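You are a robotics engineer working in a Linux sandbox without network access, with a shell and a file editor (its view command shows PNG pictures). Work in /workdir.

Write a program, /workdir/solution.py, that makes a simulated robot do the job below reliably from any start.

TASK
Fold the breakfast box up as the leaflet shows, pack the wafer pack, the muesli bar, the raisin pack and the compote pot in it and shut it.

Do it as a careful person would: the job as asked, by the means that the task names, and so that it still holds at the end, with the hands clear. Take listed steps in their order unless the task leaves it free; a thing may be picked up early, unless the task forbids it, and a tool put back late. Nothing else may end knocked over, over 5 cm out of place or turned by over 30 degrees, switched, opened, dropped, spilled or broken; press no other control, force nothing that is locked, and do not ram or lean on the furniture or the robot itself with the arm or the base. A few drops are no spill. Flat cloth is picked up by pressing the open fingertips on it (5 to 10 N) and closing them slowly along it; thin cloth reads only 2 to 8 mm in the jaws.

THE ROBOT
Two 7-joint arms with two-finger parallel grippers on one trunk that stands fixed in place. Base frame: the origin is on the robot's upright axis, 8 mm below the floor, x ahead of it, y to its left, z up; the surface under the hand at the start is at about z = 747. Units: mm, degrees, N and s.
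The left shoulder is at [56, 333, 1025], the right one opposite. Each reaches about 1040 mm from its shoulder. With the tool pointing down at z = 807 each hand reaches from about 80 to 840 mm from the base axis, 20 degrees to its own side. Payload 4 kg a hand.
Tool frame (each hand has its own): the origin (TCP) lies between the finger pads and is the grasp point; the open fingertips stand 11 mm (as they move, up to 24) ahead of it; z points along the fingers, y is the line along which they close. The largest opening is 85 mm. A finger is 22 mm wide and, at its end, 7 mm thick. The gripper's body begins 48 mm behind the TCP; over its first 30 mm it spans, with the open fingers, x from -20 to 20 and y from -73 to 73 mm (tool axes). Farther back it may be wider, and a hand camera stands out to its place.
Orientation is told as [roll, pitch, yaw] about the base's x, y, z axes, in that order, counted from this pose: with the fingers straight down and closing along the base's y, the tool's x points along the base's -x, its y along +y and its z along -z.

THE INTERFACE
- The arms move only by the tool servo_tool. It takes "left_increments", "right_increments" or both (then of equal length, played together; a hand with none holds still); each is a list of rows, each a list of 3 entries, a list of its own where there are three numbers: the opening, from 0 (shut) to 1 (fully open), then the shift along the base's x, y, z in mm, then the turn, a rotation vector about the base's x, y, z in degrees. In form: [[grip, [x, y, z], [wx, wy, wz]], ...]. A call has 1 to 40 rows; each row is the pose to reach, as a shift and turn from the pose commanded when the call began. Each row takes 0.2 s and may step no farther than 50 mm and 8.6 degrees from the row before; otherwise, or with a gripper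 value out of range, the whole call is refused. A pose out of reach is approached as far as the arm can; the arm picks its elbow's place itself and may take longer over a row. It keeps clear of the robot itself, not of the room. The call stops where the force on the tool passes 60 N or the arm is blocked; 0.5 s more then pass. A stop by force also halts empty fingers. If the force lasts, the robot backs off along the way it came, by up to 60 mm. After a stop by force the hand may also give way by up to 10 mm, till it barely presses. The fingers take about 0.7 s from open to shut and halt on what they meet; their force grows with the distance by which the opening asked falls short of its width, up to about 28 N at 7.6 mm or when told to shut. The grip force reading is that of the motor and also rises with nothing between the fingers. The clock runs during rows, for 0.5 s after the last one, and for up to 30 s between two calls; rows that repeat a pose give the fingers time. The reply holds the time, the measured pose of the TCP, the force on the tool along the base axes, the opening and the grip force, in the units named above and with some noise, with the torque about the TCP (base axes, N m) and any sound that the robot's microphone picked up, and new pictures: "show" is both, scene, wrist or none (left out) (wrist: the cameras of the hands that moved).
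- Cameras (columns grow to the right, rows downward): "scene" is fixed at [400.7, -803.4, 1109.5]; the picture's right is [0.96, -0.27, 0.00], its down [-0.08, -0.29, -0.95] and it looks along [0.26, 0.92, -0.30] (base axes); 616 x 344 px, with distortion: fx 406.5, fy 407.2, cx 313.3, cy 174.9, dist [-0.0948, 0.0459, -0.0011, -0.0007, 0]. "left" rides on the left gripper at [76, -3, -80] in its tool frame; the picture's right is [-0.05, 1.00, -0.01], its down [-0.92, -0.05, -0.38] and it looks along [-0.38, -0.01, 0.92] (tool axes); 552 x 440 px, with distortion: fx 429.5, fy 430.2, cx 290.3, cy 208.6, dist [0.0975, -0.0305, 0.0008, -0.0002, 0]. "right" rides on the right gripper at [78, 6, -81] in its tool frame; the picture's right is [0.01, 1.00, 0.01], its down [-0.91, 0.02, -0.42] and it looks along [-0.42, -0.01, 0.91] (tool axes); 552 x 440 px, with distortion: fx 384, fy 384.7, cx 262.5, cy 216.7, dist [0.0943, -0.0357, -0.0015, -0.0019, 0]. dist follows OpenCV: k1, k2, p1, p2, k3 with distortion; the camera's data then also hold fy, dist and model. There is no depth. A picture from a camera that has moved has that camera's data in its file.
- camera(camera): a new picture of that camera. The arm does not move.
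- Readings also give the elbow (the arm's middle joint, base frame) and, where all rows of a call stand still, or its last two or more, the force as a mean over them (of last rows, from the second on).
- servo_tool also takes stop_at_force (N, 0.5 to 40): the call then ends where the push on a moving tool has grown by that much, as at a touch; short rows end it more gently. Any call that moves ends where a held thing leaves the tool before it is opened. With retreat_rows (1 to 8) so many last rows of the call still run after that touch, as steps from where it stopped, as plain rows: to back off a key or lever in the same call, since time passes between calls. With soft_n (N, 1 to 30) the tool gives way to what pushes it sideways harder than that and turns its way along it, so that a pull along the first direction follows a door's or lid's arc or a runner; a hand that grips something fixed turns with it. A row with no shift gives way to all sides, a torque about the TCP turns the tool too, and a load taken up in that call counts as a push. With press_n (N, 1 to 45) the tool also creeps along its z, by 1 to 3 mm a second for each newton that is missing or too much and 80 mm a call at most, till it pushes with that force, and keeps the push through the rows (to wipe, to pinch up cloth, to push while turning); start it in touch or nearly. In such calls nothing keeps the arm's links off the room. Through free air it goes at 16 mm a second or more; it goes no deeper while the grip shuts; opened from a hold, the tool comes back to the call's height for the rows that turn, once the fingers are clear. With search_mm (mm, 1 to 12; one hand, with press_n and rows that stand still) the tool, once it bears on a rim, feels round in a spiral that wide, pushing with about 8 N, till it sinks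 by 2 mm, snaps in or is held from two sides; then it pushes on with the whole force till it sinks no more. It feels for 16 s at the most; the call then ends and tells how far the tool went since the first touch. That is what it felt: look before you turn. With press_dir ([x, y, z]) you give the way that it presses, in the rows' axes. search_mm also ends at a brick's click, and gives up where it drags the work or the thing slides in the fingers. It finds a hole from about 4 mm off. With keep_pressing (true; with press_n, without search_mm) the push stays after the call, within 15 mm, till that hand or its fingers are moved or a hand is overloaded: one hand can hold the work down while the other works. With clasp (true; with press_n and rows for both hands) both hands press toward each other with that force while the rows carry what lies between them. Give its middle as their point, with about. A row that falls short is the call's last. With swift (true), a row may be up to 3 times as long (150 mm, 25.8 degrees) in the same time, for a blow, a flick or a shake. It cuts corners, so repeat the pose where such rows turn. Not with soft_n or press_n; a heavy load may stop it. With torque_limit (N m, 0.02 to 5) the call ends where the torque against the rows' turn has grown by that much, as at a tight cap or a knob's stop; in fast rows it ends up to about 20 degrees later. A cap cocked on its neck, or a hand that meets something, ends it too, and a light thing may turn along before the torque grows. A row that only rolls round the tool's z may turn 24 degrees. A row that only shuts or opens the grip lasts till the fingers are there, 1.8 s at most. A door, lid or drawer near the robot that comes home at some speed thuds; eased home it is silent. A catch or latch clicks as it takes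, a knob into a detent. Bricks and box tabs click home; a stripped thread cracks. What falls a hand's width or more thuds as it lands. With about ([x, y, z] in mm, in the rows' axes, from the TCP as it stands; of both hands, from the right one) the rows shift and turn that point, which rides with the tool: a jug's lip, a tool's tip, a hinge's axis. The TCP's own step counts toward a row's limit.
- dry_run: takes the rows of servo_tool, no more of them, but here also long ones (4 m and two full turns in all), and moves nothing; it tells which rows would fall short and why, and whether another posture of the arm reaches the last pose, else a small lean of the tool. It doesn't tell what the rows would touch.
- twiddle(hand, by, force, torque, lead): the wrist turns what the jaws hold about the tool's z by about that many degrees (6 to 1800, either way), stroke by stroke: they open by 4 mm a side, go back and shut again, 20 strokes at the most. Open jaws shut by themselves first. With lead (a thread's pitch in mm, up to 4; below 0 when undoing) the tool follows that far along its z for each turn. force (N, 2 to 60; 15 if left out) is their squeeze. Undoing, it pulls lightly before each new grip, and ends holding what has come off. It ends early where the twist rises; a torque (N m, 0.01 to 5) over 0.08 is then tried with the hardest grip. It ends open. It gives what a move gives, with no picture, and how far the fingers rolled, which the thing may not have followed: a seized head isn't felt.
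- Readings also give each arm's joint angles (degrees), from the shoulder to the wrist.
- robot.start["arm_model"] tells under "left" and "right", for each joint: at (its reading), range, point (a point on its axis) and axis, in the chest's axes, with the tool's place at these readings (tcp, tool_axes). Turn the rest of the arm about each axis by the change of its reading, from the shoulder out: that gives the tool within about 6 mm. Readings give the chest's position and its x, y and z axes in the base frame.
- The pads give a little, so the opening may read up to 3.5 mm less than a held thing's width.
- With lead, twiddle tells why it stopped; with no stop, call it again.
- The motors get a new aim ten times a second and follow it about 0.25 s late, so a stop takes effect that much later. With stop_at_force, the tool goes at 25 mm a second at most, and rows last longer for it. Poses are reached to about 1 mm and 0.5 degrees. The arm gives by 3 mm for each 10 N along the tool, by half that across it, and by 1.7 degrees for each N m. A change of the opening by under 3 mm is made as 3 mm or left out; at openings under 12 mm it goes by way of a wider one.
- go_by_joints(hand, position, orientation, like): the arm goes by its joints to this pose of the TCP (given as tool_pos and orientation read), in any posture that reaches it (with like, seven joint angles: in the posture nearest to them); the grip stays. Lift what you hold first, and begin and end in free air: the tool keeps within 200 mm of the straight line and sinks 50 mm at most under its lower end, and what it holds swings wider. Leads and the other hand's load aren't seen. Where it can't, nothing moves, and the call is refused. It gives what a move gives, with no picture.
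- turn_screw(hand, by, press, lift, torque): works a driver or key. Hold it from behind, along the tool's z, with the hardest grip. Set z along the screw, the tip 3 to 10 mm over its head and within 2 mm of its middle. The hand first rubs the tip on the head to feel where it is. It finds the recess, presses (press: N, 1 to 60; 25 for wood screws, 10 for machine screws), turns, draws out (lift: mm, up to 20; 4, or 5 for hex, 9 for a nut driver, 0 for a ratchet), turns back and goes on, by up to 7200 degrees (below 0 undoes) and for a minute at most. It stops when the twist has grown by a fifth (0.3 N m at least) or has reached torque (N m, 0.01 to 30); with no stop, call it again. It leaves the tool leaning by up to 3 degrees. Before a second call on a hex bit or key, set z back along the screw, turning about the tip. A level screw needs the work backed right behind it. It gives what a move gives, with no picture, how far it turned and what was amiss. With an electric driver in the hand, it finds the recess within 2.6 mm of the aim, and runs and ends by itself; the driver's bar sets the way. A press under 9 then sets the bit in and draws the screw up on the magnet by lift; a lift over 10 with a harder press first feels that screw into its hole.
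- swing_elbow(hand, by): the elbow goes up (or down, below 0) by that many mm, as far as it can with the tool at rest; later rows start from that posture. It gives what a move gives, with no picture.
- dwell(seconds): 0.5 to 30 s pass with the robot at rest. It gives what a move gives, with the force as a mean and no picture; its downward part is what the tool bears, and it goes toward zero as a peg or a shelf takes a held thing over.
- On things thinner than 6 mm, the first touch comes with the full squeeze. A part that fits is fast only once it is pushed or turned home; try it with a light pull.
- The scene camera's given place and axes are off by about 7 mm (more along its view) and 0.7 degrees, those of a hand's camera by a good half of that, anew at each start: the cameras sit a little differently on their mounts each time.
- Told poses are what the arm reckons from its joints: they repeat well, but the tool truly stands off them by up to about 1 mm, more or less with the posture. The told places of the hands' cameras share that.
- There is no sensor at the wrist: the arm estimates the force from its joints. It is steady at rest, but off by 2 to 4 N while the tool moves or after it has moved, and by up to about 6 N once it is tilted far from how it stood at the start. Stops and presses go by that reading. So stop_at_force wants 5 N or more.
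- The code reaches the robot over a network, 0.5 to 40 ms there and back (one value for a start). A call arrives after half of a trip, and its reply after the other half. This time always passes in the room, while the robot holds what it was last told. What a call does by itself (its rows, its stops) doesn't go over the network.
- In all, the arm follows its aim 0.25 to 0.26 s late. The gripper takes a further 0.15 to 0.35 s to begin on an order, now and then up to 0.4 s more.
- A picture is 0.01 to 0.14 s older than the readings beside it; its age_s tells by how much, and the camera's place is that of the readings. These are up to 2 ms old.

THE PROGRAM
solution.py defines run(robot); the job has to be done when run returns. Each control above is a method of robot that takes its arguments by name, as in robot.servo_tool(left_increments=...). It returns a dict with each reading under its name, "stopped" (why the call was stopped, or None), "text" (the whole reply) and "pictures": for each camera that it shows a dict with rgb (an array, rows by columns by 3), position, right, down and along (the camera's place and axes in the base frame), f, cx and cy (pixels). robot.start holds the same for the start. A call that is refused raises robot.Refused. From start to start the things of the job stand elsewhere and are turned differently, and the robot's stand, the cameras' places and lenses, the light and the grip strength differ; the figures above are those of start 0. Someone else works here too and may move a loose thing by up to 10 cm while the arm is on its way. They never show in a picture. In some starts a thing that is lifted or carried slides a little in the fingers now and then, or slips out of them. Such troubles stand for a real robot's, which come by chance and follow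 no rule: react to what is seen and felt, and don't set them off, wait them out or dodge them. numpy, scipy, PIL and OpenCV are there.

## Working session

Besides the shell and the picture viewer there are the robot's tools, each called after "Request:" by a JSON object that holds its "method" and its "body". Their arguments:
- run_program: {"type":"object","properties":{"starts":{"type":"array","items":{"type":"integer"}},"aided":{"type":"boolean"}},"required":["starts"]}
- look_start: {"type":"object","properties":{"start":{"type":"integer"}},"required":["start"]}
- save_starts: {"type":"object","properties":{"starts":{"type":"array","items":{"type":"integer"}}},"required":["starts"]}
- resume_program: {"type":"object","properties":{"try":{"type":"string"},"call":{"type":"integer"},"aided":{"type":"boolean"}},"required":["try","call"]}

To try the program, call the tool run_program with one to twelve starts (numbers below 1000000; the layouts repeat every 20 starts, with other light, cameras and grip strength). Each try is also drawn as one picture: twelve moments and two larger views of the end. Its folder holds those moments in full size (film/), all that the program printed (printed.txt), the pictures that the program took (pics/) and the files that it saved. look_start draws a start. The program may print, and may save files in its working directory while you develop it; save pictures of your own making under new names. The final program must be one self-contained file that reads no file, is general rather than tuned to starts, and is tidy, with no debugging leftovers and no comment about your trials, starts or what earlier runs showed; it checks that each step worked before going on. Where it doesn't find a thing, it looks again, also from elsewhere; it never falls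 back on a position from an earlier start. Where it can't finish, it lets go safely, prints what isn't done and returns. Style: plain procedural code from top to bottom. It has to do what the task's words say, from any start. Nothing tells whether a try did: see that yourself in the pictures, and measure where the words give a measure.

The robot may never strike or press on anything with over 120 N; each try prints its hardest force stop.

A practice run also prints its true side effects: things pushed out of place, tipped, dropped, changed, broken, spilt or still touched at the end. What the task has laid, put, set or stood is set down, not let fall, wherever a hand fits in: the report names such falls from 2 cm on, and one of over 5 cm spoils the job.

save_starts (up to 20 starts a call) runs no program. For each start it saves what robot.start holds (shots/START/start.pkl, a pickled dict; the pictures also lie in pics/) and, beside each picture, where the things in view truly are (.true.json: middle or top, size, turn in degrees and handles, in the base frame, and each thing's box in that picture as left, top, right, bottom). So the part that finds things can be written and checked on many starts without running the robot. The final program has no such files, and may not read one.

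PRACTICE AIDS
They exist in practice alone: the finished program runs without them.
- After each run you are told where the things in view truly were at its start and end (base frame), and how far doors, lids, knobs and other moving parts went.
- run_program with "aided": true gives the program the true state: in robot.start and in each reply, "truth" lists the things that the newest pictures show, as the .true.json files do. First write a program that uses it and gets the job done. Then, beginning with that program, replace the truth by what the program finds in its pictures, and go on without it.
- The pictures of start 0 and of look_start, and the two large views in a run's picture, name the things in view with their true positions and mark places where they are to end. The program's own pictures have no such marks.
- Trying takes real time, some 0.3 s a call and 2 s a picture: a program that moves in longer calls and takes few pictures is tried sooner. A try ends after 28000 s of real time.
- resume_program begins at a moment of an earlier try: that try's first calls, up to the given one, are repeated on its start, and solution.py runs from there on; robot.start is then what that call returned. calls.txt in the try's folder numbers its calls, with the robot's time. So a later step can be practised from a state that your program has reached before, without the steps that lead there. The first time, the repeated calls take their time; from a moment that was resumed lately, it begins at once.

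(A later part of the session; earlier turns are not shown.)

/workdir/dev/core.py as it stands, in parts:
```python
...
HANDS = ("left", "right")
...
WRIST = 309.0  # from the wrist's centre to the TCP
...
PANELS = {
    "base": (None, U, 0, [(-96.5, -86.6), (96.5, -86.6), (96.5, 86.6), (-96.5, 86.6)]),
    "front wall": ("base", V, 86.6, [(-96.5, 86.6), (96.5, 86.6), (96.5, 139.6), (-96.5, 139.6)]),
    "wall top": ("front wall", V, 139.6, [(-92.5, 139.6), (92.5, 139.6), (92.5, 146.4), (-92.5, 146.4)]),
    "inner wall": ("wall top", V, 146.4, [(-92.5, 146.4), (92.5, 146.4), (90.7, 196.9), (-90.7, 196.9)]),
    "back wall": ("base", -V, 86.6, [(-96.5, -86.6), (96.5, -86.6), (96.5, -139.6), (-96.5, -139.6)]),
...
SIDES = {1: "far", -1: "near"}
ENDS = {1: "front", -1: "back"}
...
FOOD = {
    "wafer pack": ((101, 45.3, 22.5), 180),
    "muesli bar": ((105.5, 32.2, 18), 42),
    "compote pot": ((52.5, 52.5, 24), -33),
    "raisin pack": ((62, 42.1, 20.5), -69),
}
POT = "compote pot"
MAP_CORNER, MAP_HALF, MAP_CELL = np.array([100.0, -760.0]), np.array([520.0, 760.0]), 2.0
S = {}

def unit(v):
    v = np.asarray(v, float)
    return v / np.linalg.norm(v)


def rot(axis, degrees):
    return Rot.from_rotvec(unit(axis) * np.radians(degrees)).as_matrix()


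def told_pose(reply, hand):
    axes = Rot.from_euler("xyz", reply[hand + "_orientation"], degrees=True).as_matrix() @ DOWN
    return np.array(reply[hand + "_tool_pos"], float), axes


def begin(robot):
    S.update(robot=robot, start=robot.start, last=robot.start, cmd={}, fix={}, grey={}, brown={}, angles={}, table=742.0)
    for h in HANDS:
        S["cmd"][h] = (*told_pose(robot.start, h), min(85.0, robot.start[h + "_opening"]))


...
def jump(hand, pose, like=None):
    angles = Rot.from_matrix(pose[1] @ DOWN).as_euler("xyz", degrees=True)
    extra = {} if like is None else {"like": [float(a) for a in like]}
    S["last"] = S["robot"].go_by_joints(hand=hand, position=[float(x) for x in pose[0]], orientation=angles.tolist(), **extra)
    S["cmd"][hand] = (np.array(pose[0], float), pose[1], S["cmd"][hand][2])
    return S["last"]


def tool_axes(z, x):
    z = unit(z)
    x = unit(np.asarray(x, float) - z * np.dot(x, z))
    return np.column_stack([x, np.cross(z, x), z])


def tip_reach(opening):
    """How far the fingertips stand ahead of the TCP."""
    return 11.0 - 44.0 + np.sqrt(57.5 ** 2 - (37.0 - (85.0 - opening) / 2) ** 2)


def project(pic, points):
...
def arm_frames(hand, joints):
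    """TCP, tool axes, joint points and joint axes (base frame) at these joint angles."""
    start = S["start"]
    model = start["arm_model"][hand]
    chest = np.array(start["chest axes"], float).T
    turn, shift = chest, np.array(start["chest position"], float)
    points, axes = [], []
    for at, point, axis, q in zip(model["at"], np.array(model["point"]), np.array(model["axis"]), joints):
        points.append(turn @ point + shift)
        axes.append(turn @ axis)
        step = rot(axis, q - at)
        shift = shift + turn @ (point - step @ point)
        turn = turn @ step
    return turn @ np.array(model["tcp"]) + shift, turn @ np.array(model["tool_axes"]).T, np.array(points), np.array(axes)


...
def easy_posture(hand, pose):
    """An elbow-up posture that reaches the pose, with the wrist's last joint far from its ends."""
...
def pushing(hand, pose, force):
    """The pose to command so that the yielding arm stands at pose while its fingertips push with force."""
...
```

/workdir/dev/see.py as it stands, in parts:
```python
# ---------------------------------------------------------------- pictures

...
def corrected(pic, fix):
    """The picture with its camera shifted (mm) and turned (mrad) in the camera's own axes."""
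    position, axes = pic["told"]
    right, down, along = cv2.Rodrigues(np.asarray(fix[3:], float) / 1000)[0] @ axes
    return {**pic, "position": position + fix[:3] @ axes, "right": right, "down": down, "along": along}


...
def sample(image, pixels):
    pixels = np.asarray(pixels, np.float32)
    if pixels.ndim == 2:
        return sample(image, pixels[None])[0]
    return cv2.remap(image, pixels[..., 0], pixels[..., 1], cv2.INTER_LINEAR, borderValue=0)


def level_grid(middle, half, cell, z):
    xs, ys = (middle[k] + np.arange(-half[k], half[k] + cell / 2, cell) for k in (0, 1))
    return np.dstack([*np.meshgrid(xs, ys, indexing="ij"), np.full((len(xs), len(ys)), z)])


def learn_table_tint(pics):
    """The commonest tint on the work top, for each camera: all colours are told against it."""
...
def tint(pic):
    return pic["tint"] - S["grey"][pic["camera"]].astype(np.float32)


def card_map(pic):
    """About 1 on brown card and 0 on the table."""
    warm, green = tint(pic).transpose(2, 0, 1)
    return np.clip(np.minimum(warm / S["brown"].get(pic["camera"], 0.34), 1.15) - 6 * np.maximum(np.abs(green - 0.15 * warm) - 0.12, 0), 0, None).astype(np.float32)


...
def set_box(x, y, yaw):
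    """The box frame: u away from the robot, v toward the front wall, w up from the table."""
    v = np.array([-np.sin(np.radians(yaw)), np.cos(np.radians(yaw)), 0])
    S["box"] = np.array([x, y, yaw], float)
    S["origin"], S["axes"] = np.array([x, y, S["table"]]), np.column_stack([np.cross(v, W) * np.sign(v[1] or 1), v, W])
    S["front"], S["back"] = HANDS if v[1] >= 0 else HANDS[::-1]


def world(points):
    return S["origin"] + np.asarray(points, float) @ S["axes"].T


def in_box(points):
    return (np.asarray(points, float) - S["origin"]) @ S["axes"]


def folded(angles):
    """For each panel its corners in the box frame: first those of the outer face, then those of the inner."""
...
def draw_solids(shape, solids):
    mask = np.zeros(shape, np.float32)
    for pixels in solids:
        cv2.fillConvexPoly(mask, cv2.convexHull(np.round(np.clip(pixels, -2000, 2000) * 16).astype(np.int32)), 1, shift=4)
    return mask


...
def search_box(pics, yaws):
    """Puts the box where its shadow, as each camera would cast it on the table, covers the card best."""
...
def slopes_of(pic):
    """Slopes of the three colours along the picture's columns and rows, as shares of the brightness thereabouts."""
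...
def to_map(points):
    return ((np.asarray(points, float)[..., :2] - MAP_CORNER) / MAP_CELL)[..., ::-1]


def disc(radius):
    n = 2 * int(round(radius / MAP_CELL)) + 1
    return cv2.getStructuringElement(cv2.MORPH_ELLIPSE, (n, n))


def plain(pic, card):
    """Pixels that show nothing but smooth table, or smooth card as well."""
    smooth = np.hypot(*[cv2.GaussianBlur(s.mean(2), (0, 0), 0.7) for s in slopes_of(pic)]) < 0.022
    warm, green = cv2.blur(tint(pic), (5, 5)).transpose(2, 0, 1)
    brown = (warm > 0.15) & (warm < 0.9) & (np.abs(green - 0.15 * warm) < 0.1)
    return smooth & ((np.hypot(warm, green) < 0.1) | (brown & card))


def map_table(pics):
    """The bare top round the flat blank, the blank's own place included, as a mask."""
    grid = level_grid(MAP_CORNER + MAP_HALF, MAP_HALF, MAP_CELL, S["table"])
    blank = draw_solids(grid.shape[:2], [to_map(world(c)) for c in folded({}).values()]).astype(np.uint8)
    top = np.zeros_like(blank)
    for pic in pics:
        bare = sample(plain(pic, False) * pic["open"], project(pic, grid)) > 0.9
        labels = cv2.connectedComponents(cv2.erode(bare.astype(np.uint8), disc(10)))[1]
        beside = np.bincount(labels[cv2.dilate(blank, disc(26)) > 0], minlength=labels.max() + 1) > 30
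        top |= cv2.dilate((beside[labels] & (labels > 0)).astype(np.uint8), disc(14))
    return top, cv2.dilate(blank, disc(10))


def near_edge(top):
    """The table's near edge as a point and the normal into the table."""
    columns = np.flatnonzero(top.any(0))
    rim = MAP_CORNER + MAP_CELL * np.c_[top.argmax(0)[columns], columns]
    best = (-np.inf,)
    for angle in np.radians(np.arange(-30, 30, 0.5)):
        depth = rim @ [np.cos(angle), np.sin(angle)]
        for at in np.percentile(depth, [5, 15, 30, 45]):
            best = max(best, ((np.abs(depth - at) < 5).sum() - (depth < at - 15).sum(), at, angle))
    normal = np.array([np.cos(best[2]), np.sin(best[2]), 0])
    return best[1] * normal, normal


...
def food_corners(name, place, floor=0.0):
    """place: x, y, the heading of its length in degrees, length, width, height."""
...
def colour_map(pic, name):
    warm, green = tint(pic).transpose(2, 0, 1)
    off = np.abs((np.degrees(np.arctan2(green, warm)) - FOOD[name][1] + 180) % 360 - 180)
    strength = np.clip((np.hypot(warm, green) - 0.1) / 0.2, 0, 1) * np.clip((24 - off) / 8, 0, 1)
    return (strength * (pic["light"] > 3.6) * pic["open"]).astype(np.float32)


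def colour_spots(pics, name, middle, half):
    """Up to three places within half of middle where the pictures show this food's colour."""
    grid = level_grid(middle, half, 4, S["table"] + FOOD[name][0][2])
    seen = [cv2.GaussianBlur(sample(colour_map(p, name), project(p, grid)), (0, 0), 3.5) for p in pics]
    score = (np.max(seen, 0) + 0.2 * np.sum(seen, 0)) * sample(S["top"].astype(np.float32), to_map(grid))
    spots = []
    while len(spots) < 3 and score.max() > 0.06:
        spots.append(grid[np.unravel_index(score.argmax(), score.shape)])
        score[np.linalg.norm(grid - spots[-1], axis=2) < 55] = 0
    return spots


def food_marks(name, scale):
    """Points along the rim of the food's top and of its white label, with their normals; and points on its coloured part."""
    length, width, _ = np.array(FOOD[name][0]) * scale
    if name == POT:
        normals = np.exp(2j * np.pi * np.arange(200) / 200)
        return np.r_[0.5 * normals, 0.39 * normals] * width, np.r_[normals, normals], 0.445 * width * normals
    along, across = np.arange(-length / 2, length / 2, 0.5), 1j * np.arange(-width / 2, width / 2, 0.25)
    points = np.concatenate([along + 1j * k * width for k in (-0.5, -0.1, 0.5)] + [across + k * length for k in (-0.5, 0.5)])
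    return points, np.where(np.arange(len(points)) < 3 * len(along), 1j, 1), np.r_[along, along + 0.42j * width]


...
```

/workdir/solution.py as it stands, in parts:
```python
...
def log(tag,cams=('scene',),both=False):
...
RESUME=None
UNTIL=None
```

```bash
cd /workdir && cat > dev/j1.py <<'EOF'
# ---------------------------------------------------------------- poses

def lean(degrees):
    """The tool's z, in the box frame, of a hand that leans that far toward the front."""
    return -np.array([0, np.sin(np.radians(degrees)), np.cos(np.radians(degrees))])


def tips_at(point, z=-W, x=U, opening=0.0):
    """The pose with the middle between the fingertips at point; all in the box frame."""
    axes = tool_axes(S["axes"] @ z, S["axes"] @ x)
    return world(point) - axes[:, 2] * tip_reach(opening), axes, opening


def corner_at(point, way, z=-W, x=U, opening=0.0):
    """The pose whose fingertips reach just as low as point, and just as far along way."""
    tcp, axes, _ = tips_at(point, z, x, opening)
    corners = np.array([(a * 11, b * (7 + opening / 2), 0) for a in (-1, 1) for b in (-1, 1)]) @ axes.T
    way = S["axes"] @ way
    return tcp - way * (corners @ way).max() - W * corners[:, 2].min(), axes, opening


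def forced(hand, pose, force):
    return pushing(hand, pose, S["axes"] @ np.asarray(force, float))


def jaws_at(end, v, w, tilt, opening, force=(0, 0, 0), finger=0):
    """The hand of that end, leaning outward, with its outer finger (1), inner finger (-1) or middle (0) at v, w."""
    z = lean(end * tilt)
    middle = np.array([0, v, w]) - end * finger * np.cross(U, z) * opening / 2
    return forced(S[ENDS[end]], tips_at(middle, z, U, opening), force)


def upright(yaw=0.0, pitch=0.0, roll=0.0):
    """Tool axes with the fingers down and, at yaw 0, the camera on the side away from the robot."""
    return rot(W, yaw) @ rot(V, -pitch) @ rot(U, roll) @ np.diag([1.0, -1.0, -1.0])


def looking(hand, target, distance, axes):
    pic, (tcp, tool) = S["start"]["pictures"][hand], told_pose(S["start"], hand)
    sight = (np.array(pic["position"]) + distance * np.array(pic["along"]) - tcp) @ tool
    return np.asarray(target, float) - axes @ sight, axes, 85.0


def raised(pose, by, opening=None):
    return pose[0] + by * W, pose[1], pose[2] if opening is None else opening


def shoulder(hand):
    return np.array(S["start"]["chest position"]) + S["start"]["arm_model"][hand]["point"][1]


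def in_reach(hand, pose):
    return 255 < np.linalg.norm(pose[0] - WRIST * pose[1][:, 2] - shoulder(hand)) < 712


def travel(hand, pose, clear, **options):
    """Goes to pose, keeping the TCP at least clear above the table on the way."""
    here = S["cmd"][hand]
    way = [raised(p, max(0, S["table"] + clear - p[0][2])) for p in (here, pose)]
    near = np.linalg.norm((here[0] - pose[0])[:2]) < 40
    return move({hand: [pose] if near else way + [pose]}, **{"step": 42, "turn": 8.4, **options})


def stand_back(*hands):
    move({h: [raised(S["cmd"][h], max(0, S["table"] + 260 - S["cmd"][h][0][2])),
              (np.array([460, 1.45 * shoulder(h)[1], S["table"] + 300]), upright(), 85.0)] for h in hands}, step=42, turn=8.4)


# ---------------------------------------------------------------- looking round

def look_round():
    """Pictures of the whole work top, from several places high above it."""
    pics = []
    stand_back(*HANDS)
    for x, y, distance, pitch in ((560, 520, 520, 20), (760, 230, 600, 45), (480, 230, 570, 10)):
        move({h: looking(h, [x, y * np.sign(shoulder(h)[1]), S["table"]], distance, upright(0, pitch)) for h in HANDS}, step=42, turn=8.4)
        pics += [take(h) for h in HANDS]
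    stand_back(*HANDS)
    return pics


def feel_table(hand):
    """The table's height, by a touch on the middle of the blank."""
    travel(hand, tips_at([0, -70, 22]), 120)
    if not move({hand: tips_at([0, -70, -15])}, step=2, stop_at_force=8)["stopped"]:
        raise RuntimeError("the table wasn't felt")
    height = S["cmd"][hand][0][2] - tip_reach(0) - 2.4
    move({hand: tips_at([0, -70, 60])})
    return height


def survey():
    for hand in HANDS:
        pose = (np.array([460, 1.2 * shoulder(hand)[1], 1060]), upright(), 85.0)
        jump(hand, pose, easy_posture(hand, pose))
    for _ in range(3):
        pics = look_round()
        learn_table_tint(pics)
        set_box(560, 0, 0)
        search_box(pics, range(0, 360, 5))
        if fit_box(pics, cameras=HANDS, height=True) < 0.4:
            continue
        for end in ENDS:
            hand = S[ENDS[end]]
            for yaw, pitch in ((-80, 10), (0, 20), (80, 10)):
                move({hand: looking(hand, world([0, 115 * end - 75, 0]), 400, upright(yaw, pitch))}, step=42, turn=8.4)
                pics.append(take(hand))
            stand_back(hand)
        if fit_box(pics, cameras=HANDS, height=True) > 0.6:
            break
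    else:
        raise RuntimeError("the flat box wasn't found")
    learn_card_tint(pics[-6:])
    heights = []
    for hand in HANDS:
        if in_reach(hand, tips_at([0, -70, 100])):
            heights.append(feel_table(hand))
            stand_back(hand)
    S["table"] = min(heights, default=S["table"])
    set_box(*S["box"])
    fit_box(pics, cameras=HANDS, searches=(5, 3))
    pics = [corrected(p, S["fix"][p["camera"]]) for p in pics]
    map_table(pics)
    for name in FOOD:
        spot_food(pics, name)
    for name in FOOD:
        if name not in S["food"]:
            find_food(name)


# ---------------------------------------------------------------- handling the food

def spot_food(pics, name):
    """Notes where these pictures show the food; gives the places that might be it, the likeliest first, if they don't."""
    fits = sorted((fit_food(pics, name, spot, 60) for spot in colour_spots(pics, name)), key=lambda f: -f[1])
    if fits and fits[0][1] > 0.7:
        S["food"][name] = fits[0][0]
    return [place for place, fit in fits if fit > 0.15]


def close_up(name, place):
    hand, target = HANDS[place[1] < 0], np.array([*place[:2], S["table"]])
    out = (target - shoulder(hand))[:2]
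    for yaw, pitch in ((0, np.clip((np.linalg.norm(out) - 350) / 8, 0, 45)), (30, 45)):
        if name not in S["food"]:
            travel(hand, looking(hand, target, 400, upright(np.degrees(np.arctan2(out[1], out[0])) + yaw, pitch)), 260)
            spot_food([take(hand)], name)
    stand_back(hand)


def find_food(name):
    """Looks where the food was last seen, then all over the table."""
    stand_back(*HANDS)
    places = [S["food"].pop(name)] if name in S["food"] else []
    for _ in range(3):
        for place in places:
            if name not in S["food"]:
                close_up(name, place)
        if name in S["food"]:
            return
        places = spot_food(look_round(), name)
    raise RuntimeError(f"the {name} wasn't found")


def obstacles(but):
    """Points on all that stands up from the table: the other food and the raised panels."""
    points = [np.zeros((1, 3))]
    rings = [np.split(food_corners(n, p), 2)[1] for n, p in S["food"].items() if n != but]
    for ring in rings + [world(np.split(c, 2)[1]) for c in folded(S["angles"]).values()]:
        rim = np.vstack(np.linspace(ring, np.roll(ring, -1, 0), 80 // len(ring)))
        points += [rim, (rim + ring.mean(0)) / 2]
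    points = np.vstack(points)
    return points[np.abs(points[:, 2] - S["table"]) > 5]


def clearance(pose, points):
    """The least distance from the hand (fingers, knuckles, body, camera) to these points."""
    tcp, axes, opening = pose
    local = (points - tcp) @ axes
    local[:, 1] = np.abs(local[:, 1])
    tip, half = tip_reach(opening), opening / 2
    low = np.array([(-11, half, tip - 40), (-20, -half - 31, -75), (-50, -50, -WRIST), (40, -60, -130)])
    high = np.array([(11, half + 13, tip), (20, half + 31, tip - 40), (50, 50, -70), (110, 60, -65)])
    out = np.maximum(low - local[:, None], local[:, None] - high)
    return (np.linalg.norm(np.maximum(out, 0), axis=2) + np.minimum(out.max(2), 0)).min()


def choose_grasp(name, for_box):
    """The hand and its open pose round the food; for_box, only across its width and nearly upright. None if it's hemmed in."""
    x, y, yaw, length, width, height = S["food"][name]
    turns = [(t, width) for t in range(0, 360, 15 if name == POT else 180)]
    turns += [(t, length) for t in (90, 270) if length < 72 and name != POT and not for_box]
    points, best = obstacles(name), (-np.inf, None, None)
    for turn, across in turns:
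        heading = (yaw + turn + 180) % 360 - 180
        for pitch in (0, 10, -10, 20) + (() if for_box else (30, 40, 48)) if abs(heading) < 115 else ():
            for roll, shift, play in [(0, s, p) for s in ((0, -18, 18) if length > 80 else (0,)) for p in (16, 8)] + [(8, 0, 16), (-8, 0, 16)]:
                axes, opening = upright(heading, pitch, roll), min(85, across + play)
                tips = np.array([x, y, S["table"] + 6 + 0.15 * abs(pitch) + 0.3 * abs(roll)]) + rot(W, heading)[:, 0] * (shift + 0.12 * pitch)
                pose = (tips - axes[:, 2] * tip_reach(across), axes, opening)
                hands = [h for h in HANDS if in_reach(h, pose) and in_reach(h, raised(pose, 70))]
                score = play / 4 - 0.15 * abs(pitch) - 0.4 * abs(roll) - 0.12 * abs(shift) - 0.01 * abs(heading) - (across > width)
                if hands and score > best[0]:
                    gap = clearance(pose, points)
                    score += 2 * min(gap - 5, 0) + 0.2 * min(clearance(pose, S["fence"]) - 15, 0)
                    hand = S["front"] if S["front"] in hands and y * shoulder(S["front"])[1] > 0 else hands[-1 if S["front"] == "left" else 0]
                    best = max(best, (score if gap > 0 else -np.inf, hand, pose), key=lambda b: b[0])
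    return best[1:]


def held_width(name, pose):
    corners = food_corners(name, S["food"][name])
    return np.ptp(corners @ unit(pose[1][:, 1] * [1, 1, 0]))


def carry_height():
    """How high the TCP has to be for a held food to pass over everything."""
    return max(26, np.vstack(list(folded(S["angles"]).values()))[:, 2].max()) + 45


def pick_up(name, for_box):
    """Takes the food and lifts it a little. Gives the hand and the pose that it took it in, or None if no grasp fits."""
    for _ in range(8):
        hand, pose = choose_grasp(name, for_box)
        if hand is None:
            return None
        travel(hand, raised(pose, 70, 85.0), carry_height())
        before = S["food"][name]
        place, fit = fit_food([take(hand)], name, before, 30)
        if fit < 0.6:
            find_food(name)
            continue
        S["food"][name] = place
        turn = 0 if name == POT else (place[2] - before[2] + 90) % 180 - 90
        if np.linalg.norm(place[:2] - before[:2]) > 6 or abs(turn) > 5:
            continue
        pose = moved_with(pose, before, place, turn)
        width = held_width(name, pose)
        move({hand: raised(pose, 28)}, step=15)
        if not move({hand: pose}, step=5, stop_at_force=10)["stopped"] or S["cmd"][hand][0][2] - pose[0][2] < 5:
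            pose = (*S["cmd"][hand][:2], width - 6)
            move({hand: pose}, hold=2)
            move({hand: raised(pose, 12)}, step=6, carrying=True)
            if abs(S["last"][hand + "_opening"] - width + 1) < 4 and not S["last"]["stopped"]:
                S["held"] = hand
                return hand, pose
        release(hand)
        find_food(name)
    raise RuntimeError(f"the {name} couldn't be picked up")


def moved_with(pose, origin, goal, turn):
    """The pose after what it holds has gone from origin to goal and turned about the upright."""
    origin, goal = np.array([*origin[:2], 0]), np.array([*goal[:2], 0])
    return goal + rot(W, turn) @ (pose[0] - origin), rot(W, turn) @ pose[1], pose[2]


def release(hand):
    pose = (*S["cmd"][hand][:2], min(85, max(S["last"][hand + "_opening"] + 9, S["cmd"][hand][2])))
    move({hand: pose}, hold=2)
    S["held"] = None
    move({hand: raised(pose, 70)}, step=15)


def set_down(name, hand, grasp, goal, heading, floor=0.0):
    """Carries the held food to goal, the tool's x toward heading, and lowers it till it stands. False if it got lost or stuck."""
    turn = heading - np.degrees(np.arctan2(grasp[1][1, 0], grasp[1][0, 0]))
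    pose = raised(moved_with(grasp, S["food"][name], goal, turn), floor)
    opening = S["last"][hand + "_opening"]
    stopped = travel(hand, raised(pose, 32), carry_height(), step=30, turn=7, carrying=True)["stopped"]
    if stopped or S["last"][hand + "_opening"] < opening - 3:
        S["food"][name][:2] = S["cmd"][hand][0][:2]
        return False
    move({hand: raised(pose, -1.5)}, step=5, stop_at_force=8, carrying=True)
    S["food"][name][:3] = *goal[:2], S["food"][name][2] + turn
    return S["cmd"][hand][0][2] - pose[0][2] < 12


# ---------------------------------------------------------------- making room

def footprint(box, rectangles):
    """A map of these rectangles (u from, to, v from, to) with the box at that place."""
    here = S["box"]
    set_box(*box)
    rings = [to_map(world([(u, v, 0) for u in r[:2] for v in r[2:]])) for r in rectangles]
    set_box(*here)
    return draw_solids(S["top"].shape, rings).astype(np.uint8)


def work_place():
    """Where the box is best folded: square to the robot, on the table, clear of what stands behind it and in reach of both hands."""
    y, yaw = (100, 0) if S["front"] == "left" else (-100, 180)
    behind = (S["top"] == 0) & S["inside"]

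    def cost(x):
        overhang = (footprint((x, y, yaw), [(-120, 0, -370, 220)]) & ~S["inside"]).sum()
        return overhang + (footprint((x, y, yaw), [(0, 230, -300, 150)]) & behind).sum() + 2 * abs(x - 480)

    return np.array([min(range(400, 556, 5), key=cost), y, S["box"][2] + (yaw - S["box"][2] + 180) % 360 - 180])


def park(name):
    """Moves the food to the nearest free spot out of the way."""
    for _ in range(4):
        taken = pick_up(name, False)
        if taken is None:
            return False
        hand, grasp = taken
        others = draw_solids(S["top"].shape, [to_map(food_corners(n, p)) for n, p in S["food"].items() if n != name])
        room = cv2.distanceTransform((S["top"] & ~S["busy"] & (others == 0)).astype(np.uint8), cv2.DIST_L2, 5) * MAP_CELL
        grid = level_grid(MAP_CORNER + MAP_HALF, MAP_HALF, MAP_CELL, 0)[..., :2]
        far = np.linalg.norm(grid - shoulder(hand)[:2], axis=2)
        cost = np.linalg.norm(grid - S["food"][name][:2], axis=2) + 20 * np.maximum(66 - room, 0) + 20 * np.maximum(np.abs(far - 500) - 160, 0)
        stands = set_down(name, hand, grasp, grid[np.unravel_index(cost.argmin(), cost.shape)], 0)
        put_by(hand)
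        stand_back(hand)
        if stands:
            return True
        find_food(name)
    raise RuntimeError(f"the {name} couldn't be moved out of the way")


def put_by(hand):
    """Lets go; what the hand may still hold is first lowered onto whatever is under it."""
    pose = S["cmd"][hand]
    above = pose[0][2] - S["table"] - tip_reach(pose[2]) - 6
    if above > 10 and S["last"][hand + "_opening"] > pose[2] + 1.5:
        move({hand: raised(pose, -above)}, step=5, stop_at_force=8)
    release(hand)


def make_room():
    goal = S["goal"] = work_place()
    S["busy"] = footprint(goal, [(-200, 200, -380, 230), (-70, 130, -480, 320)]) > 0
    for box in np.linspace(S["box"], goal, 12):
        S["busy"] |= footprint(box, [(-165, 165, -310, 160), (-110, 110, -362, 215)]) > 0
    for _ in range(4):
        waiting = [n for n, p in S["food"].items() if (draw_solids(S["top"].shape, [to_map(food_corners(n, p))]) * S["busy"]).any()]
        if all([park(name) for name in waiting]):
            return
    raise RuntimeError("the food round the box couldn't be moved out of the way")


def slide_blank():
    """Presses the open fingertips on the blank and draws it to the work place."""
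    for _ in range(5):
        look_at_box(-1, -70)
        miss = S["box"] - S["goal"]
        if np.linalg.norm(miss[:2]) < 12 and abs((miss[2] + 180) % 360 - 180) < 3:
            return
        hand, here = S["back"], S["box"]
        travel(hand, tips_at([0, -70, 14], opening=85), 120)
        way = []
        for box in np.linspace(here, here - [*miss[:2], (miss[2] + 180) % 360 - 180], 8):
            set_box(*box)
            way.append(forced(hand, tips_at([0, -70, 2.5], opening=85), -15 * W))
        move({hand: way[0]}, step=5)
        move({hand: way}, step=10, turn=3)
        move({hand: tips_at([0, -70, 30], opening=85)}, step=10)
    raise RuntimeError("the box couldn't be drawn into reach")
EOF
cat > dev/j2.py <<'EOF'
# ---------------------------------------------------------------- folding

def loose_panels():
    """The panels whose place hangs on a crease that is bent but not locked."""
    loose = set()
    for name, (parent, *_) in PANELS.items():
        if parent in loose or (S["angles"].get(name) and name not in S["locked"]):
            loose.add(name)
    return loose


def look_at_box(end, v):
    """The hand of that end looks at the box about v, and the box frame is set anew. Gives the picture."""
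    hand = S[ENDS[end]]
    for attempt in range(4):
        z = lean(end * (20, 8)[attempt % 2]) + 0.15 * U
        travel(hand, looking(hand, world([0, v, 20]), 400 + 30 * attempt, tips_at([0, 0, 0], z)[1]), 130)
        pic, before = take(hand), S["box"]
        if fit_box([pic], loose_panels()) > 0.5:
            return pic
        set_box(*before)
        search_box([pic], before[2] + np.arange(-45, 46, 3))
        if np.linalg.norm(S["box"][:2] - before[:2]) > 200 or fit_box([pic], loose_panels()) < 0.5:
            set_box(*before)
    raise RuntimeError("the box was lost from sight")


def hold(end, v, force, tilt=25):
    """The hand of that end pins the card to the table at v; the other hand then sees where it lies."""
    hand, z = S[ENDS[end]], lean(end * tilt)
    for _ in range(3):
        spot = world([0, v, 0])
        travel(hand, tips_at([0, v, 12], z), 130, step=30)
        move({hand: [tips_at([0, v, 3], z), forced(hand, tips_at([0, v, 2.5], z), -force * W)]}, step=8)
        stopped = S["last"]["stopped"]
        look_at_box(-end, v - 60 * end)
        if not stopped and np.linalg.norm(world([0, v, 0]) - spot) < 10:
            return
        move({hand: raised(S["cmd"][hand], 130)}, step=15)
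        look_at_box(-end, v - 60 * end)
    raise RuntimeError("the box couldn't be held down")


def unhold(end, v, tilt=25):
    hand, z = S[ENDS[end]], lean(end * tilt)
    move({hand: [tips_at([0, v, 12], z), tips_at([0, v + 15 * end, 120], z)]}, step=20)
    look_at_box(end, v + 60 * end)


def raise_edge(hand, hinge, out, along, radius, x, push, lift, rest=0.0, shut=True):
    """Lifts a flat panel by its cut edge: two fingertips press on that edge and step down it in turn as it rises."""
    def at(finger, angle, below, n, up, rise, ahead, opening=36, off=0):
        closing = unit(along * 42 + W * rise - out * ahead)
        facing = unit((out - closing * (out @ closing)) * [1, 1, 0])
        facing = unit(facing - closing * (facing @ closing))
        z = np.cross(closing, facing)
        edge = hinge + (radius + off) * np.cos(np.radians(angle)) * out + (radius * np.sin(np.radians(angle)) - below) * W
        middle = edge + 21 * finger * along + 11 * facing - closing * finger * (opening / 2 + 3)
        return forced(hand, tips_at(middle, -z * np.sign(z[2]), facing * np.sign(facing @ x), opening), up * W - n * out)

    step = np.degrees(np.arcsin(7 / radius))
    if rest < step:
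        travel(hand, at(1, 0, -8, 0, 0, -1, 5, off=10), 115, step=30)
        move({hand: [at(1, 0, 0, 0, -3, -1, 5, off=8), at(1, 0, 0.5, 0, -4, -1, 5), at(1, 0, 0.5, push, -4, -1, 5)]}, step=5)
        move({hand: [at(1, step, 0, push, lift / 2, 7, 5), at(1, step, 0, push, lift / 2, 7, 0),
                     at(-1, step, 7, 0.8 * push, lift / 2, 7, -5)]}, step=4, turn=3)
    else:
        travel(hand, at(-1, min(rest, 40), 7, 0, 0, 7, -5, off=20), 115, step=30)
    arc = [(a, k) for a, k in ((14, 1), (22, 1), (30, 0.7), (38, 0.35), (47, 0)) if a > min(rest, 40)]
    move({hand: [at(-1, a, 7, 0.7 * push, lift, 7 * k, -5 * k, 36 * k if shut else 36) for a, k in arc]}, step=radius / 7)


def crease(end, name, middle, along, x, wanted, wait):
    """Raises a panel and bends it on so far that it springs back to about the wanted angle."""
    hand, (_, out, place, outline) = S[ENDS[end]], PANELS[name]
    radius = (np.array(outline) @ out[:2]).max() - place
    hinge, top, rest = out * place + middle, wanted / 0.72 + 31, 0.0

    def at(angle, force, r=radius - 10):
        turn = rot(np.cross(out, W), angle)
        point = hinge - 34 * along + 1.5 * W + turn @ (r * out - 1.5 * W)
        return forced(hand, corner_at(point, -out, 0.17 * along - W, x), force * turn @ W)

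    for _ in range(4):
        raise_edge(hand, hinge, out, along, radius, x, 15, 3, rest)
        move({hand: [at(a, 6) for a in np.linspace(60, top, 6)]}, step=12)
        S["robot"].dwell(seconds=wait)
        clear = at(0.4 * top, 0, radius + 5)
        move({hand: [at(a, 0) for a in np.linspace(top - 20, 0.5 * top, 4)] + [clear, raised(clear, 50)]}, step=20)
        rest = measure([look_at_box(end, hinge[1] + 45 * end)], name, 0, 125)
        if rest > wanted - 10:
            return
        top = min(175, top + (wanted - rest) * (rest > wanted / 2))
    raise RuntimeError(f"the {name} of the box wouldn't stay up")


def fold_ear(end, side):
    hand, name, z = S[ENDS[end]], f"{SIDES[side]} {ENDS[end]} ear", lean(8 * end)
    stand = rot(np.cross(side * U, W), 88)
    hinge = np.array([side * 96.5, end * 83.2, 1.5]) + stand @ (30 * side * U)

    def at(angle, gap=0):
        turn = stand @ rot(np.cross(end * V, W), angle)
        face = turn @ W
        return tips_at(hinge + turn @ (40 * end * V) - face * (1.5 + gap + 11 * abs(face[0]) + 10 * abs(face[1])), z)

    for _ in range(3):
        travel(hand, at(-60, 8), 120, step=30)
        move({hand: [at(a) for a in np.linspace(-45, 155, 14)]}, step=15)
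        S["robot"].dwell(seconds=3)
        move({hand: [at(135), at(110, 8), raised(at(110, 8), 65)]}, step=20)
        if measure([look_at_box(end, 60 * end)], name, -30, 120) > 65:
            return
    raise RuntimeError(f"the {name} of the box wouldn't stay in")


def fold_sides_and_ears():
    hold(-1, -15, 45)
    crease(1, "far side", 6 * V, -V, U, 88, 4)
    unhold(-1, -15)
    hold(1, 15, 45)
    crease(-1, "near side", -6 * V, V, U, 88, 4)
    move({S["front"]: tips_at([0, 15, 20], lean(25))}, step=15)
    hold(1, 45, 35)
    fold_ear(-1, 1)
    fold_ear(-1, -1)
    unhold(1, 45)
    hold(-1, -45, 35)
    fold_ear(1, -1)
    fold_ear(1, 1)


def right_sides():
    hand = S["front"]
    for side in SIDES:
        way = [forced(hand, corner_at([side * u, 55, w], -side * U, lean(10)), -side * n * U)
               for u, w, n in ((120, 40, 0), (97, 40, 4), (110, 42, 0), (110, 95, 0))]
        travel(hand, way[0], 125, step=30)
        move({hand: way[1:] + [tips_at([0, 110, 100], lean(10))]})


def raise_front_wall():
    """Bends the front wall up far enough for a finger to get under it."""
    hand, rest = S["front"], 0.0
    for _ in range(4):
        raise_edge(hand, 86.6 * V, V, U, 109.7, V, 12, 1.5, rest, shut=False)
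        move({hand: [corner_at(86.6 * V + rot(U, a) @ (100 * V), -V, x=V, opening=36) for a in (54, 64)]}, step=15, hold=3)
        move({hand: corner_at([0, 205, 85], -V, x=V, opening=36)})
        rest = measure([look_at_box(1, 80)], "front wall", 0, 60)
        if rest > 15:
            return
    raise RuntimeError("the front wall couldn't be raised")


def roll_front_wall():
    """Creases the wall's top in the fork of the fingers, stands the wall up, rolls it over the ears and pinches the tabs home."""
    hand = S["front"]

    def outer(v, w, tilt, opening, force=(0, 0, 0)):
        return jaws_at(1, v, w, tilt, opening, force, finger=1)

    def behind_wall(angle, tilt, opening):
        turn = rot(U, angle)
        return outer(*([0, 86.6, 1.5] + turn @ [0, 47, 0] + 1.5 * turn[2, 1] * V)[1:], tilt, opening, 5 * turn @ W)

    travel(hand, outer(210, 80, 40, 50), 130)
    move({hand: outer(204, 22, 40, 50)})
    move({hand: [outer(170, 24, 40, 50), outer(128, 31, 40, 50), outer(128, 31, 40, 28), outer(128.5, 30.5, 40, 6)]}, step=15, hold=1)
    move({hand: [jaws_at(1, 131, 28, 20, 6), jaws_at(1, 135, 24, 0, 6), jaws_at(1, 138, 14, -40, 6, (0, 2, -6))]}, step=15)
    S["robot"].dwell(seconds=3)
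    move({hand: [jaws_at(1, 140, 26, 15, 6), jaws_at(1, 146, 28, 25, 45), outer(150, 10, 45, 85)]}, step=15)
    move({hand: [behind_wall(a, tilt, 85) for a, tilt in ((10, 45), (30, 52), (50, 60), (70, 66), (88, 66))]}, step=12)
    move({hand: [behind_wall(89, 68, opening) for opening in range(82, 45, -4)]}, hold=1)
    move({hand: [outer(89, 47, 40, 47, (0, -2, -3)), outer(89, 45, 15, 46, -8 * W), outer(89, 42, 0, 44, -8 * W)]}, turn=5)
    for w, opening in ((29, 37), (22, 26), (4.5, 27)):
        move({hand: outer(88.5, w, 0, opening, -opening / 6 * W)}, step=4, hold=1)
    move({hand: [outer(88.5, 4.5, 0, 18), jaws_at(1, 83.2, 4.5, 0, 0)]}, step=3, hold=5)
    pinched = S["last"][hand + "_opening"]
    move({hand: jaws_at(1, 83.2, 8, 0, 30)}, hold=4)
    move({hand: [jaws_at(1, 83.2, 75, 0, 30), jaws_at(1, 82, 70, 0, 0)]}, hold=3)
    move({hand: [jaws_at(1, 82, 57, 0, 0), jaws_at(1, 82, 56, 0, 0, -20 * W)]}, step=4)
    move({hand: jaws_at(1, 82, 110, 0, 0)})
    if not 6 < pinched < 12:
        raise RuntimeError("the front wall's tabs didn't go into their slots")
    S["locked"] = ["front wall", "wall top", "inner wall", "far side", "near side", "far front ear", "near front ear"]
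    S["angles"].update(dict.fromkeys(S["locked"], 89.7))


def fold_front_wall():
    right_sides()
    raise_front_wall()
    roll_front_wall()
    look_at_box(1, 40)
    unhold(-1, -45)


def fold_wings_and_flap():
    look_at_box(-1, -260)
    hold(1, -200, 42, 20)
    crease(-1, "flap", 0 * U, U, -V, 50, 0.5)
    for side in SIDES.values():
        crease(-1, side + " wing", -236 * V, V, U, 98, 4)
    unhold(1, -200, 20)


def raise_lid():
    """Lifts the lid by its flap, then gets under it and stands the back wall up."""
    hand = S["back"]

    def on_flap(wall, opening, depth):
        angles = np.cumsum([wall, 0.3 * wall, S["angles"]["flap"] - 0.4 * wall])
        lengths = np.array([53, 163, depth])
        return jaws_at(-1, -86.6 - lengths @ np.cos(np.radians(angles)), 1.5 + lengths @ np.sin(np.radians(angles)), 90 - angles[2], opening)

    hold(1, 0, 30, 15)
    for _ in range(3):
        travel(hand, on_flap(0, 34, 110), 130)
        move({hand: on_flap(0, 34, 22)}, step=20)
        if move({hand: on_flap(0, 0, 20)}, hold=2)[hand + "_opening"] > 1.5:
            break
        move({hand: [on_flap(0, 34, 22), on_flap(0, 34, 110)]}, step=10)
        measure([look_at_box(-1, -300)], "flap", 0, 125)
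    else:
        raise RuntimeError("the lid couldn't be taken by its flap")
    move({hand: [on_flap(wall, 0, 20) for wall in np.linspace(8, 65, 8)]}, step=20, hold=4)
    move({hand: on_flap(65, 30, 20)}, hold=3)
    move({hand: [on_flap(65, 30, 65), jaws_at(-1, -260, 270, 20, 0), jaws_at(-1, -370, 120, 60, 0), jaws_at(-1, -340, 30, 68, 0)]}, step=25)
    move({hand: [jaws_at(-1, *(-86.6 * V - rot(U, -a) @ (r * V))[1:], 68, 0) for a, r in ((10, 185), (25, 175), (40, 165), (55, 150))]}, step=20)
    move({hand: jaws_at(-1, -135, 112, 72, 80, finger=-1)}, step=8)
    move({hand: jaws_at(-1, -88.1, 38, 72, 80, 6 * V, finger=1)}, step=8)
    S["robot"].dwell(seconds=5)
    move({hand: [jaws_at(-1, -150, 38, 72, 80, finger=1), jaws_at(-1, -260, 38, 72, 40, finger=1)]}, step=20)
    move({hand: [jaws_at(-1, -330, 70, 65, 40), jaws_at(-1, -340, 250, 30, 85)]})
    S["angles"].update({"back wall": 40, "lid": 8})
    unhold(1, 0, 15)
    if measure([take(S["front"])], "back wall", 0, 90) < 25:
        raise RuntimeError("the lid wouldn't stay up")


# ---------------------------------------------------------------- packing and shutting

def see_packed(name):
    """The food's corners in the box frame, as the front hand sees them; None if it isn't where it was put."""
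    pic = look_at_box(1, 0)
    place, fit = fit_food([pic], name, S["food"][name], 25, FLOOR)
    if fit < 0.6:
        return None
    S["food"][name] = place
    return in_box(food_corners(name, place))


def shove(name, side):
    """Pushes a long pack toward that side wall, leaving room for the lid's wing."""
    hand, (_, _, _, _, width, _) = S["front"], S["food"][name]
    corners = in_box(food_corners(name, S["food"][name]))
    start, v = (corners[:, 0] * side).min() - 6, corners[:, 1].mean()
    way = [corner_at([side * u, v, w], side * U, opening=40) for u, w in ((start, 9), (79 - width, 9), (74 - width, 10), (74 - width, 70))]
    travel(hand, way[0], 120, step=30)
    move({hand: way[1:3]}, step=6)
    move({hand: way[3]})
    S["food"][name][:2] = world([side * (79 - width / 2), v, 0])[:2]


def pack(name, side, face):
    """Sets the food in the box: lengthwise toward that side, or else in the middle lane with its outer face at v = face."""
    for _ in range(5):
        look_at_box(1, 0)
        stand_back(*HANDS)
        taken = pick_up(name, True)
        if taken is None:
            if not park(name):
                break
            continue
        hand, grasp = taken
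        half = S["food"][name][4] / 2
        lane = (S["food"]["wafer pack"][4] - S["food"]["muesli bar"][4]) / 2
        goal = [side * (53 - half), -4, 0] if side else [lane, face - np.sign(face) * half, 0]
        x = S["axes"] @ (V if side else U)
        stands = set_down(name, hand, grasp, world(goal), np.degrees(np.arctan2(x[1], x[0])), FLOOR)
        put_by(hand)
        stand_back(hand)
        if stands and see_packed(name) is not None:
            if side:
                shove(name, side)
            return
        find_food(name)
    raise RuntimeError(f"the {name} isn't packed")


def pack_food():
    pack("wafer pack", -1, 0)
    pack("muesli bar", 1, 0)
    pack("compote pot", 0, 44)
    pack("raisin pack", 0, -76)
    for name in FOOD:
        see_packed(name)


def shut_lid():
    """The back hand bends the lid over between its two fingers, while the front hand steadies the box and then tucks the flap in."""
    front, back = S["front"], S["back"]

    def finger(v, w, force=(0, 0, 0)):
        return forced(front, corner_at([0, v, w], -V, lean(42)), force)

    def bending(angle, force=(0, 6, -2)):
        above = 16.5 + 1.5 * np.tan(np.radians(angle / 2))
        return jaws_at(-1, -88.1, 38, 90 - angle + np.degrees(np.arcsin(above * np.sin(np.radians(angle)) / 80)), 80, force, finger=1)

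    look_at_box(1, 0)
    move({front: [finger(110, 100), finger(100, 30), finger(88.6, 30)]})
    move({back: [jaws_at(-1, -340, 250, 30, 80), jaws_at(-1, -330, 80, 65, 80), jaws_at(-1, -260, 38, 72, 80, finger=1)]})
    move({back: jaws_at(-1, -125, 38, 72, 80, finger=1)}, step=20)
    move({back: jaws_at(-1, -88.1, 38, 72, 80, 6 * V, finger=1)}, step=8)
    move({back: [bending(a) for a in (30, 45, 60)]}, turn=4)
    move({front: [finger(115, 40), finger(115, 125), finger(88, 118)]}, step=20)
    move({front: [finger(82, 100, -2 * V), finger(76, 84, -4 * V), finger(67, 72, -6 * V)], back: [bending(a) for a in (62, 66, 70)]}, step=6)
    move({front: finger(71, 59, -7 * V), back: bending(79, (0, 7, -6))}, step=4)
    move({front: [finger(90, 62), finger(95, 105), finger(55, 105)]}, step=15)
    move({front: finger(62, 56, -8 * W), back: bending(88)}, step=6)
    S["robot"].dwell(seconds=5)
    move({front: finger(70, 120), back: jaws_at(-1, -130, 100, 14, 80, finger=1)}, step=10)
    S["angles"].update({"back wall": 88, "lid": 92, "flap": 88})
    S["locked"] = list(PANELS)
    stand_back(back)
    look_at_box(1, 0)
    stand_back(front)


STEPS = [survey, make_room, slide_blank, fold_sides_and_ears, fold_front_wall, fold_wings_and_flap, raise_lid, pack_food, shut_lid]
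EOF
python3 - <<'EOF'
s=open('dev/see.py').read()
i=s.index('def map_table'); j=s.index('def near_edge')
s=s[:i]+'''def map_table(pics):
    """Maps the work top round the flat blank (top), all beyond its near edge (inside), and its other borders (fence)."""
    grid = level_grid(MAP_CORNER + MAP_HALF, MAP_HALF, MAP_CELL, S["table"])
    blank = draw_solids(grid.shape[:2], [to_map(world(c)) for c in folded({}).values()]).astype(np.uint8)
    top = np.zeros_like(blank)
    for pic in pics:
        bare = sample(plain(pic) * pic["open"], project(pic, grid)) > 0.9
        labels = cv2.connectedComponents(cv2.erode(bare.astype(np.uint8), disc(10)))[1]
        beside = np.bincount(labels[cv2.dilate(blank, disc(26)) > 0], minlength=labels.max() + 1) > 30
        top |= cv2.dilate((beside[labels] & (labels > 0)).astype(np.uint8), disc(14))
    point, normal = near_edge(top)
    depth = (grid - point) @ normal
    top = cv2.morphologyEx(np.pad(top | cv2.dilate(blank, disc(10)), 40), cv2.MORPH_CLOSE, disc(60))[40:-40, 40:-40]
    S["inside"], S["top"] = depth > 0, (top > 0) & (depth > 0)
    border = grid[(top > cv2.erode(top, disc(2))) & (depth > 60)][::8]
    S["fence"] = np.vstack([border + w * W for w in range(20, 260, 40)])


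'''+s[j:]
i=s.index('def plain'); j=s.index('def map_table')
s=s[:i]+'''def plain(pic):
    """Pixels that show nothing but smooth table."""
    smooth = np.hypot(*[cv2.GaussianBlur(s.mean(2), (0, 0), 0.7) for s in slopes_of(pic)]) < 0.022
    return smooth & (np.linalg.norm(cv2.blur(tint(pic), (5, 5)), axis=2) < 0.1)


'''+s[j:]
i=s.index('def colour_spots'); j=s.index('def food_marks')
s=s[:i]+'''def colour_spots(pics, name):
    """Up to three places on the table where the pictures show this food's colour."""
    grid = level_grid(MAP_CORNER + MAP_HALF, MAP_HALF, 4, S["table"] + FOOD[name][0][2])
    seen = [cv2.GaussianBlur(sample(colour_map(p, name), project(p, grid)), (0, 0), 3.5) for p in pics]
    on_top = sample(cv2.dilate(S["top"].astype(np.float32), np.ones((41, 41))), to_map(grid))
    score = (np.max(seen, 0) + 0.2 * np.sum(seen, 0)) * (0.25 + 0.75 * on_top)
    spots = []
    while len(spots) < 3 and score.max() > 0.05:
        spots.append(grid[np.unravel_index(score.argmax(), score.shape)])
        score[np.linalg.norm(grid - spots[-1], axis=2) < 80] = 0
    return spots


'''+s[j:]
s=s.replace('''def card_map(pic):''','''def learn_card_tint(pics):
    for camera in HANDS:
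        warm = []
        for pic in (corrected(p, S["fix"][camera]) for p in pics if p["camera"] == camera):
            card = draw_solids(pic["light"].shape, [project(pic, world(c)) for c in folded({}).values()])
            warm.append(tint(pic)[..., 0][card * pic["open"] > 0.9])
        S["brown"][camera] = np.median(np.concatenate(warm))


def card_map(pic):''')
open('dev/see.py','w').write(s)
s=open('dev/core.py').read()
s=s.replace('angles={}, table=742.0)','angles={}, locked=[], food={},\n             held=None, table=742.0)').replace('POT = "compote pot"\n','POT = "compote pot"\nFLOOR = 3.0  # the card\'s thickness\n')
open('dev/core.py','w').write(s)
EOF
cat > dev/shim.py <<'EOF'
import pickle, base64, zlib, sys, types, traceback, time
SHORT={'right side':'Rs','left side':'Ls','right front ear':'Rfe','left front ear':'Lfe','right back ear':'Rbe','left back ear':'Lbe','front wall':'Fw','wall top':'Top','inner wall':'In','back wall':'Bw','lid':'Lid','right lid wing':'Rw','left lid wing':'Lw','lid flap':'Fl'}
D={'calls':0,'truth':{},'shown':{}}
def note(s): open('log.txt','a').write(s+'\n')
def r1(x): return np.round(np.asarray(x,float),1).tolist()
def flat_truth(reply):
    t=reply.get('truth',[])
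    return t.get('things',t) if isinstance(t,dict) else t
def true_name(n):
    far,near=('left','right') if S['front']=='left' else ('right','left')
    return 'breakfast box '+n.replace('far',far).replace('near',near).replace('wing','lid wing').replace('flap','lid flap')
def where():
    f=sys._getframe(2); out=[]
    while f and f.f_code.co_name!='run':
        if not f.f_code.co_name.startswith(('_','<')) and f.f_code.co_name not in('move','take','travel','call'): out.append(f'{f.f_code.co_name}:{f.f_lineno-f.f_code.co_firstlineno}')
        f=f.f_back
    return '<'.join(out[:2])
def changes(T):
    s=''
    for n,k in SHORT.items():
        t=T.get('breakfast box '+n)
        if t and abs(t['now']-D['shown'].get(k,0))>1.5: s+=f" {k}={t['now']:.0f}"; D['shown'][k]=t['now']
    b=T.get('breakfast box')
    if b and 'box' in S: s+=f" box{r1(in_box(b['centre'])-[0,0,1.5])} {(b['yaw']-S['box'][2])%360-180:.1f}"+(f" tilt{b['tilt']}" if b.get('tilt') else '')
    return s
def _wrap(robot):
    ns=types.SimpleNamespace(start=robot.start,Refused=robot.Refused)
    for name in ('servo_tool','camera','dry_run','go_by_joints','dwell','swing_elbow'):
        def call(_n=name,**kw):
            r=getattr(robot,_n)(**kw); D['calls']+=1
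            if _n=='camera':
                D['new']={t['name']:t for t in flat_truth(r)}; D['truth'].update(D['new'])
            return r
        setattr(ns,name,call)
    return ns
_move,_take,_fit_box,_fit_food=move,take,fit_box,fit_food
def move(paths,**k):
    r=_move(paths,**k); w=where(); s=f"m {w} c{D['calls']} t={r['time']:.0f}"
    if 'box' in S:
        for h in paths:
            p,a=told_pose(r,h); s+=f" {h[0]}{r1(in_box(p+a[:,2]*tip_reach(min(85,r[h+'_opening']))))} F{np.round(np.array(r[h+'_contact_force'])@S['axes']).astype(int).tolist()} o{r[h+'_opening']}"
    if WATCH and any(x in w for x in WATCH):
        T={}
        for c in ('scene',*paths): S['robot'].camera(camera=c); T.update(D['new'])
        s+=changes(T)
    note(s)
    for l in r['text'].split('\n'):
        if 'reach' in l or 'stopped in' in l or 'heard' in l: note(f'!! {w} '+l[:170])
    return r
def take(camera):
    if D.get('aided'):
        for c in ('scene',*HANDS):
            if c!=camera and 'look_at_box' in where() and EXTRA: S['robot'].camera(camera=c)
    p=_take(camera)
    with open('takes.pkl','ab') as f:
        pickle.dump(dict(call=D['calls'],where=where(),camera=camera,truth=dict(D['truth']),new=list(D['new']),last={k:v for k,v in S['last'].items() if k not in('pictures','truth','text','arm_model')},
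            pic={k:v for k,v in p.items() if k in('f','fy','cx','cy','dist','told')},png=cv2.imencode('.png',p['rgb'])[1],S={k:S[k] for k in ('box','table','angles','locked','fix','grey','brown','food') if k in S}),f)
    return p
def fit_box(pics,*a,**k):
    q=_fit_box(pics,*a,**k); note(f"b {where()} c{D['calls']} q={q:.2f}"+changes(D['truth'])); return q
def fit_food(pics,name,*a,**k):
    pl,q=_fit_food(pics,name,*a,**k); t=D['truth'].get(name)
    if pl is not None and (q>.5 or 'spot' not in where()): note(f"f {where()} c{D['calls']} {name[:6]} q={q:.2f} {np.round(pl[:5]).astype(int).tolist()} uv{r1(in_box([*pl[:2],0])[:2])}"+(f" err {r1(pl[:2]-t['centre'][:2])} w{pl[4]-t['size'][1]:.1f}" if t else ''))
    return pl,q
_measure=globals().get('measure')
def measure(pics,name,*a,**k):
    t=D['truth'].get(true_name(name),{}).get('now')
    if _measure is None: S['angles'][name]=v=t
    else: v=_measure(pics,name,*a,**k)
    note(f"a {where()} c{D['calls']} {name} {v:.0f} true {t}"); return v
def run(robot):
    robot=_wrap(robot); begin(robot); first=0; D['aided']='truth' in robot.start
    D['truth'].update({t['name']:t for t in flat_truth(robot.start)})
    steps=[f if callable(f) else f[0] for f in STEPS]
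    if RESUME:
        st=pickle.loads(zlib.decompress(base64.b64decode(RESUME[1]))); D['calls']=st.pop('calls'); S.update(st); first=[f.__name__ for f in steps].index(RESUME[0])+1
    for f in steps[first:]:
        try: f()
        except Exception as e:
            note('XX '+f.__name__+' '+(repr(e) if isinstance(e,RuntimeError) else traceback.format_exc()[-700:])); return
        S['last']=robot.dwell(seconds=0.5)
        st={k:v for k,v in S.items() if k not in('robot','last')}; st['calls']=D['calls']
        st['start']={**S['start'],'pictures':{c:{k:v for k,v in p.items() if k!='rgb'} for c,p in S['start']['pictures'].items()}}
        open(f'state_{f.__name__}.pkl','wb').write(zlib.compress(pickle.dumps(st)))
        note(f"== {f.__name__} c{D['calls']} t={S['last']['time']:.0f}")
        if f.__name__==UNTIL: break
EOF
cat > M <<'EOF'
#!/usr/bin/env python3
# M [-r run stage] [-u stage] [-w fn,fn] [-x] [--final]
import glob,base64,pickle,argparse,zlib
a=argparse.ArgumentParser(); a.add_argument('-r',nargs=2); a.add_argument('-u'); a.add_argument('-w',default=''); a.add_argument('-x',action='store_true'); a.add_argument('--final',action='store_true'); a=a.parse_args()
src='\n\n\n'.join(open(f'/workdir/dev/{f}.py').read().strip('\n') for f in ['core','see','j1','j2']+([] if a.final else ['shim']))+'\n'
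res=None
if a.r:
    d=glob.glob(f'/workdir/runs/{a.r[0]}')[0]; b=open(f'{d}/state_{a.r[1]}.pkl','rb').read()
    res=(a.r[1],base64.b64encode(b).decode()); print('try',d.split('/')[-1],'call',pickle.loads(zlib.decompress(b))['calls'])
if not a.final: src+=f'RESUME={res!r}\nUNTIL={a.u!r}\nWATCH={[w for w in a.w.split(",") if w]!r}\nEXTRA={a.x}\n'
compile(src,'solution.py','exec'); open('/workdir/solution.py','w').write(src)
EOF
cat > G <<'EOF'
#!/bin/bash
# G pattern [run] : grep logs of the last (or given) run
r=${2:-$(ls /workdir/runs | sort -n | tail -1 | cut -d_ -f1)}
for d in $(ls -d /workdir/runs/${r} /workdir/runs/${r}_* 2>/dev/null| sort -V); do echo "# $(basename $d)"; grep -E "$1" $d/log.txt | cut -c1-${WD:-170}; done
EOF
chmod +x M G; ./M -u slide_blank
```

```text
(no output)
```

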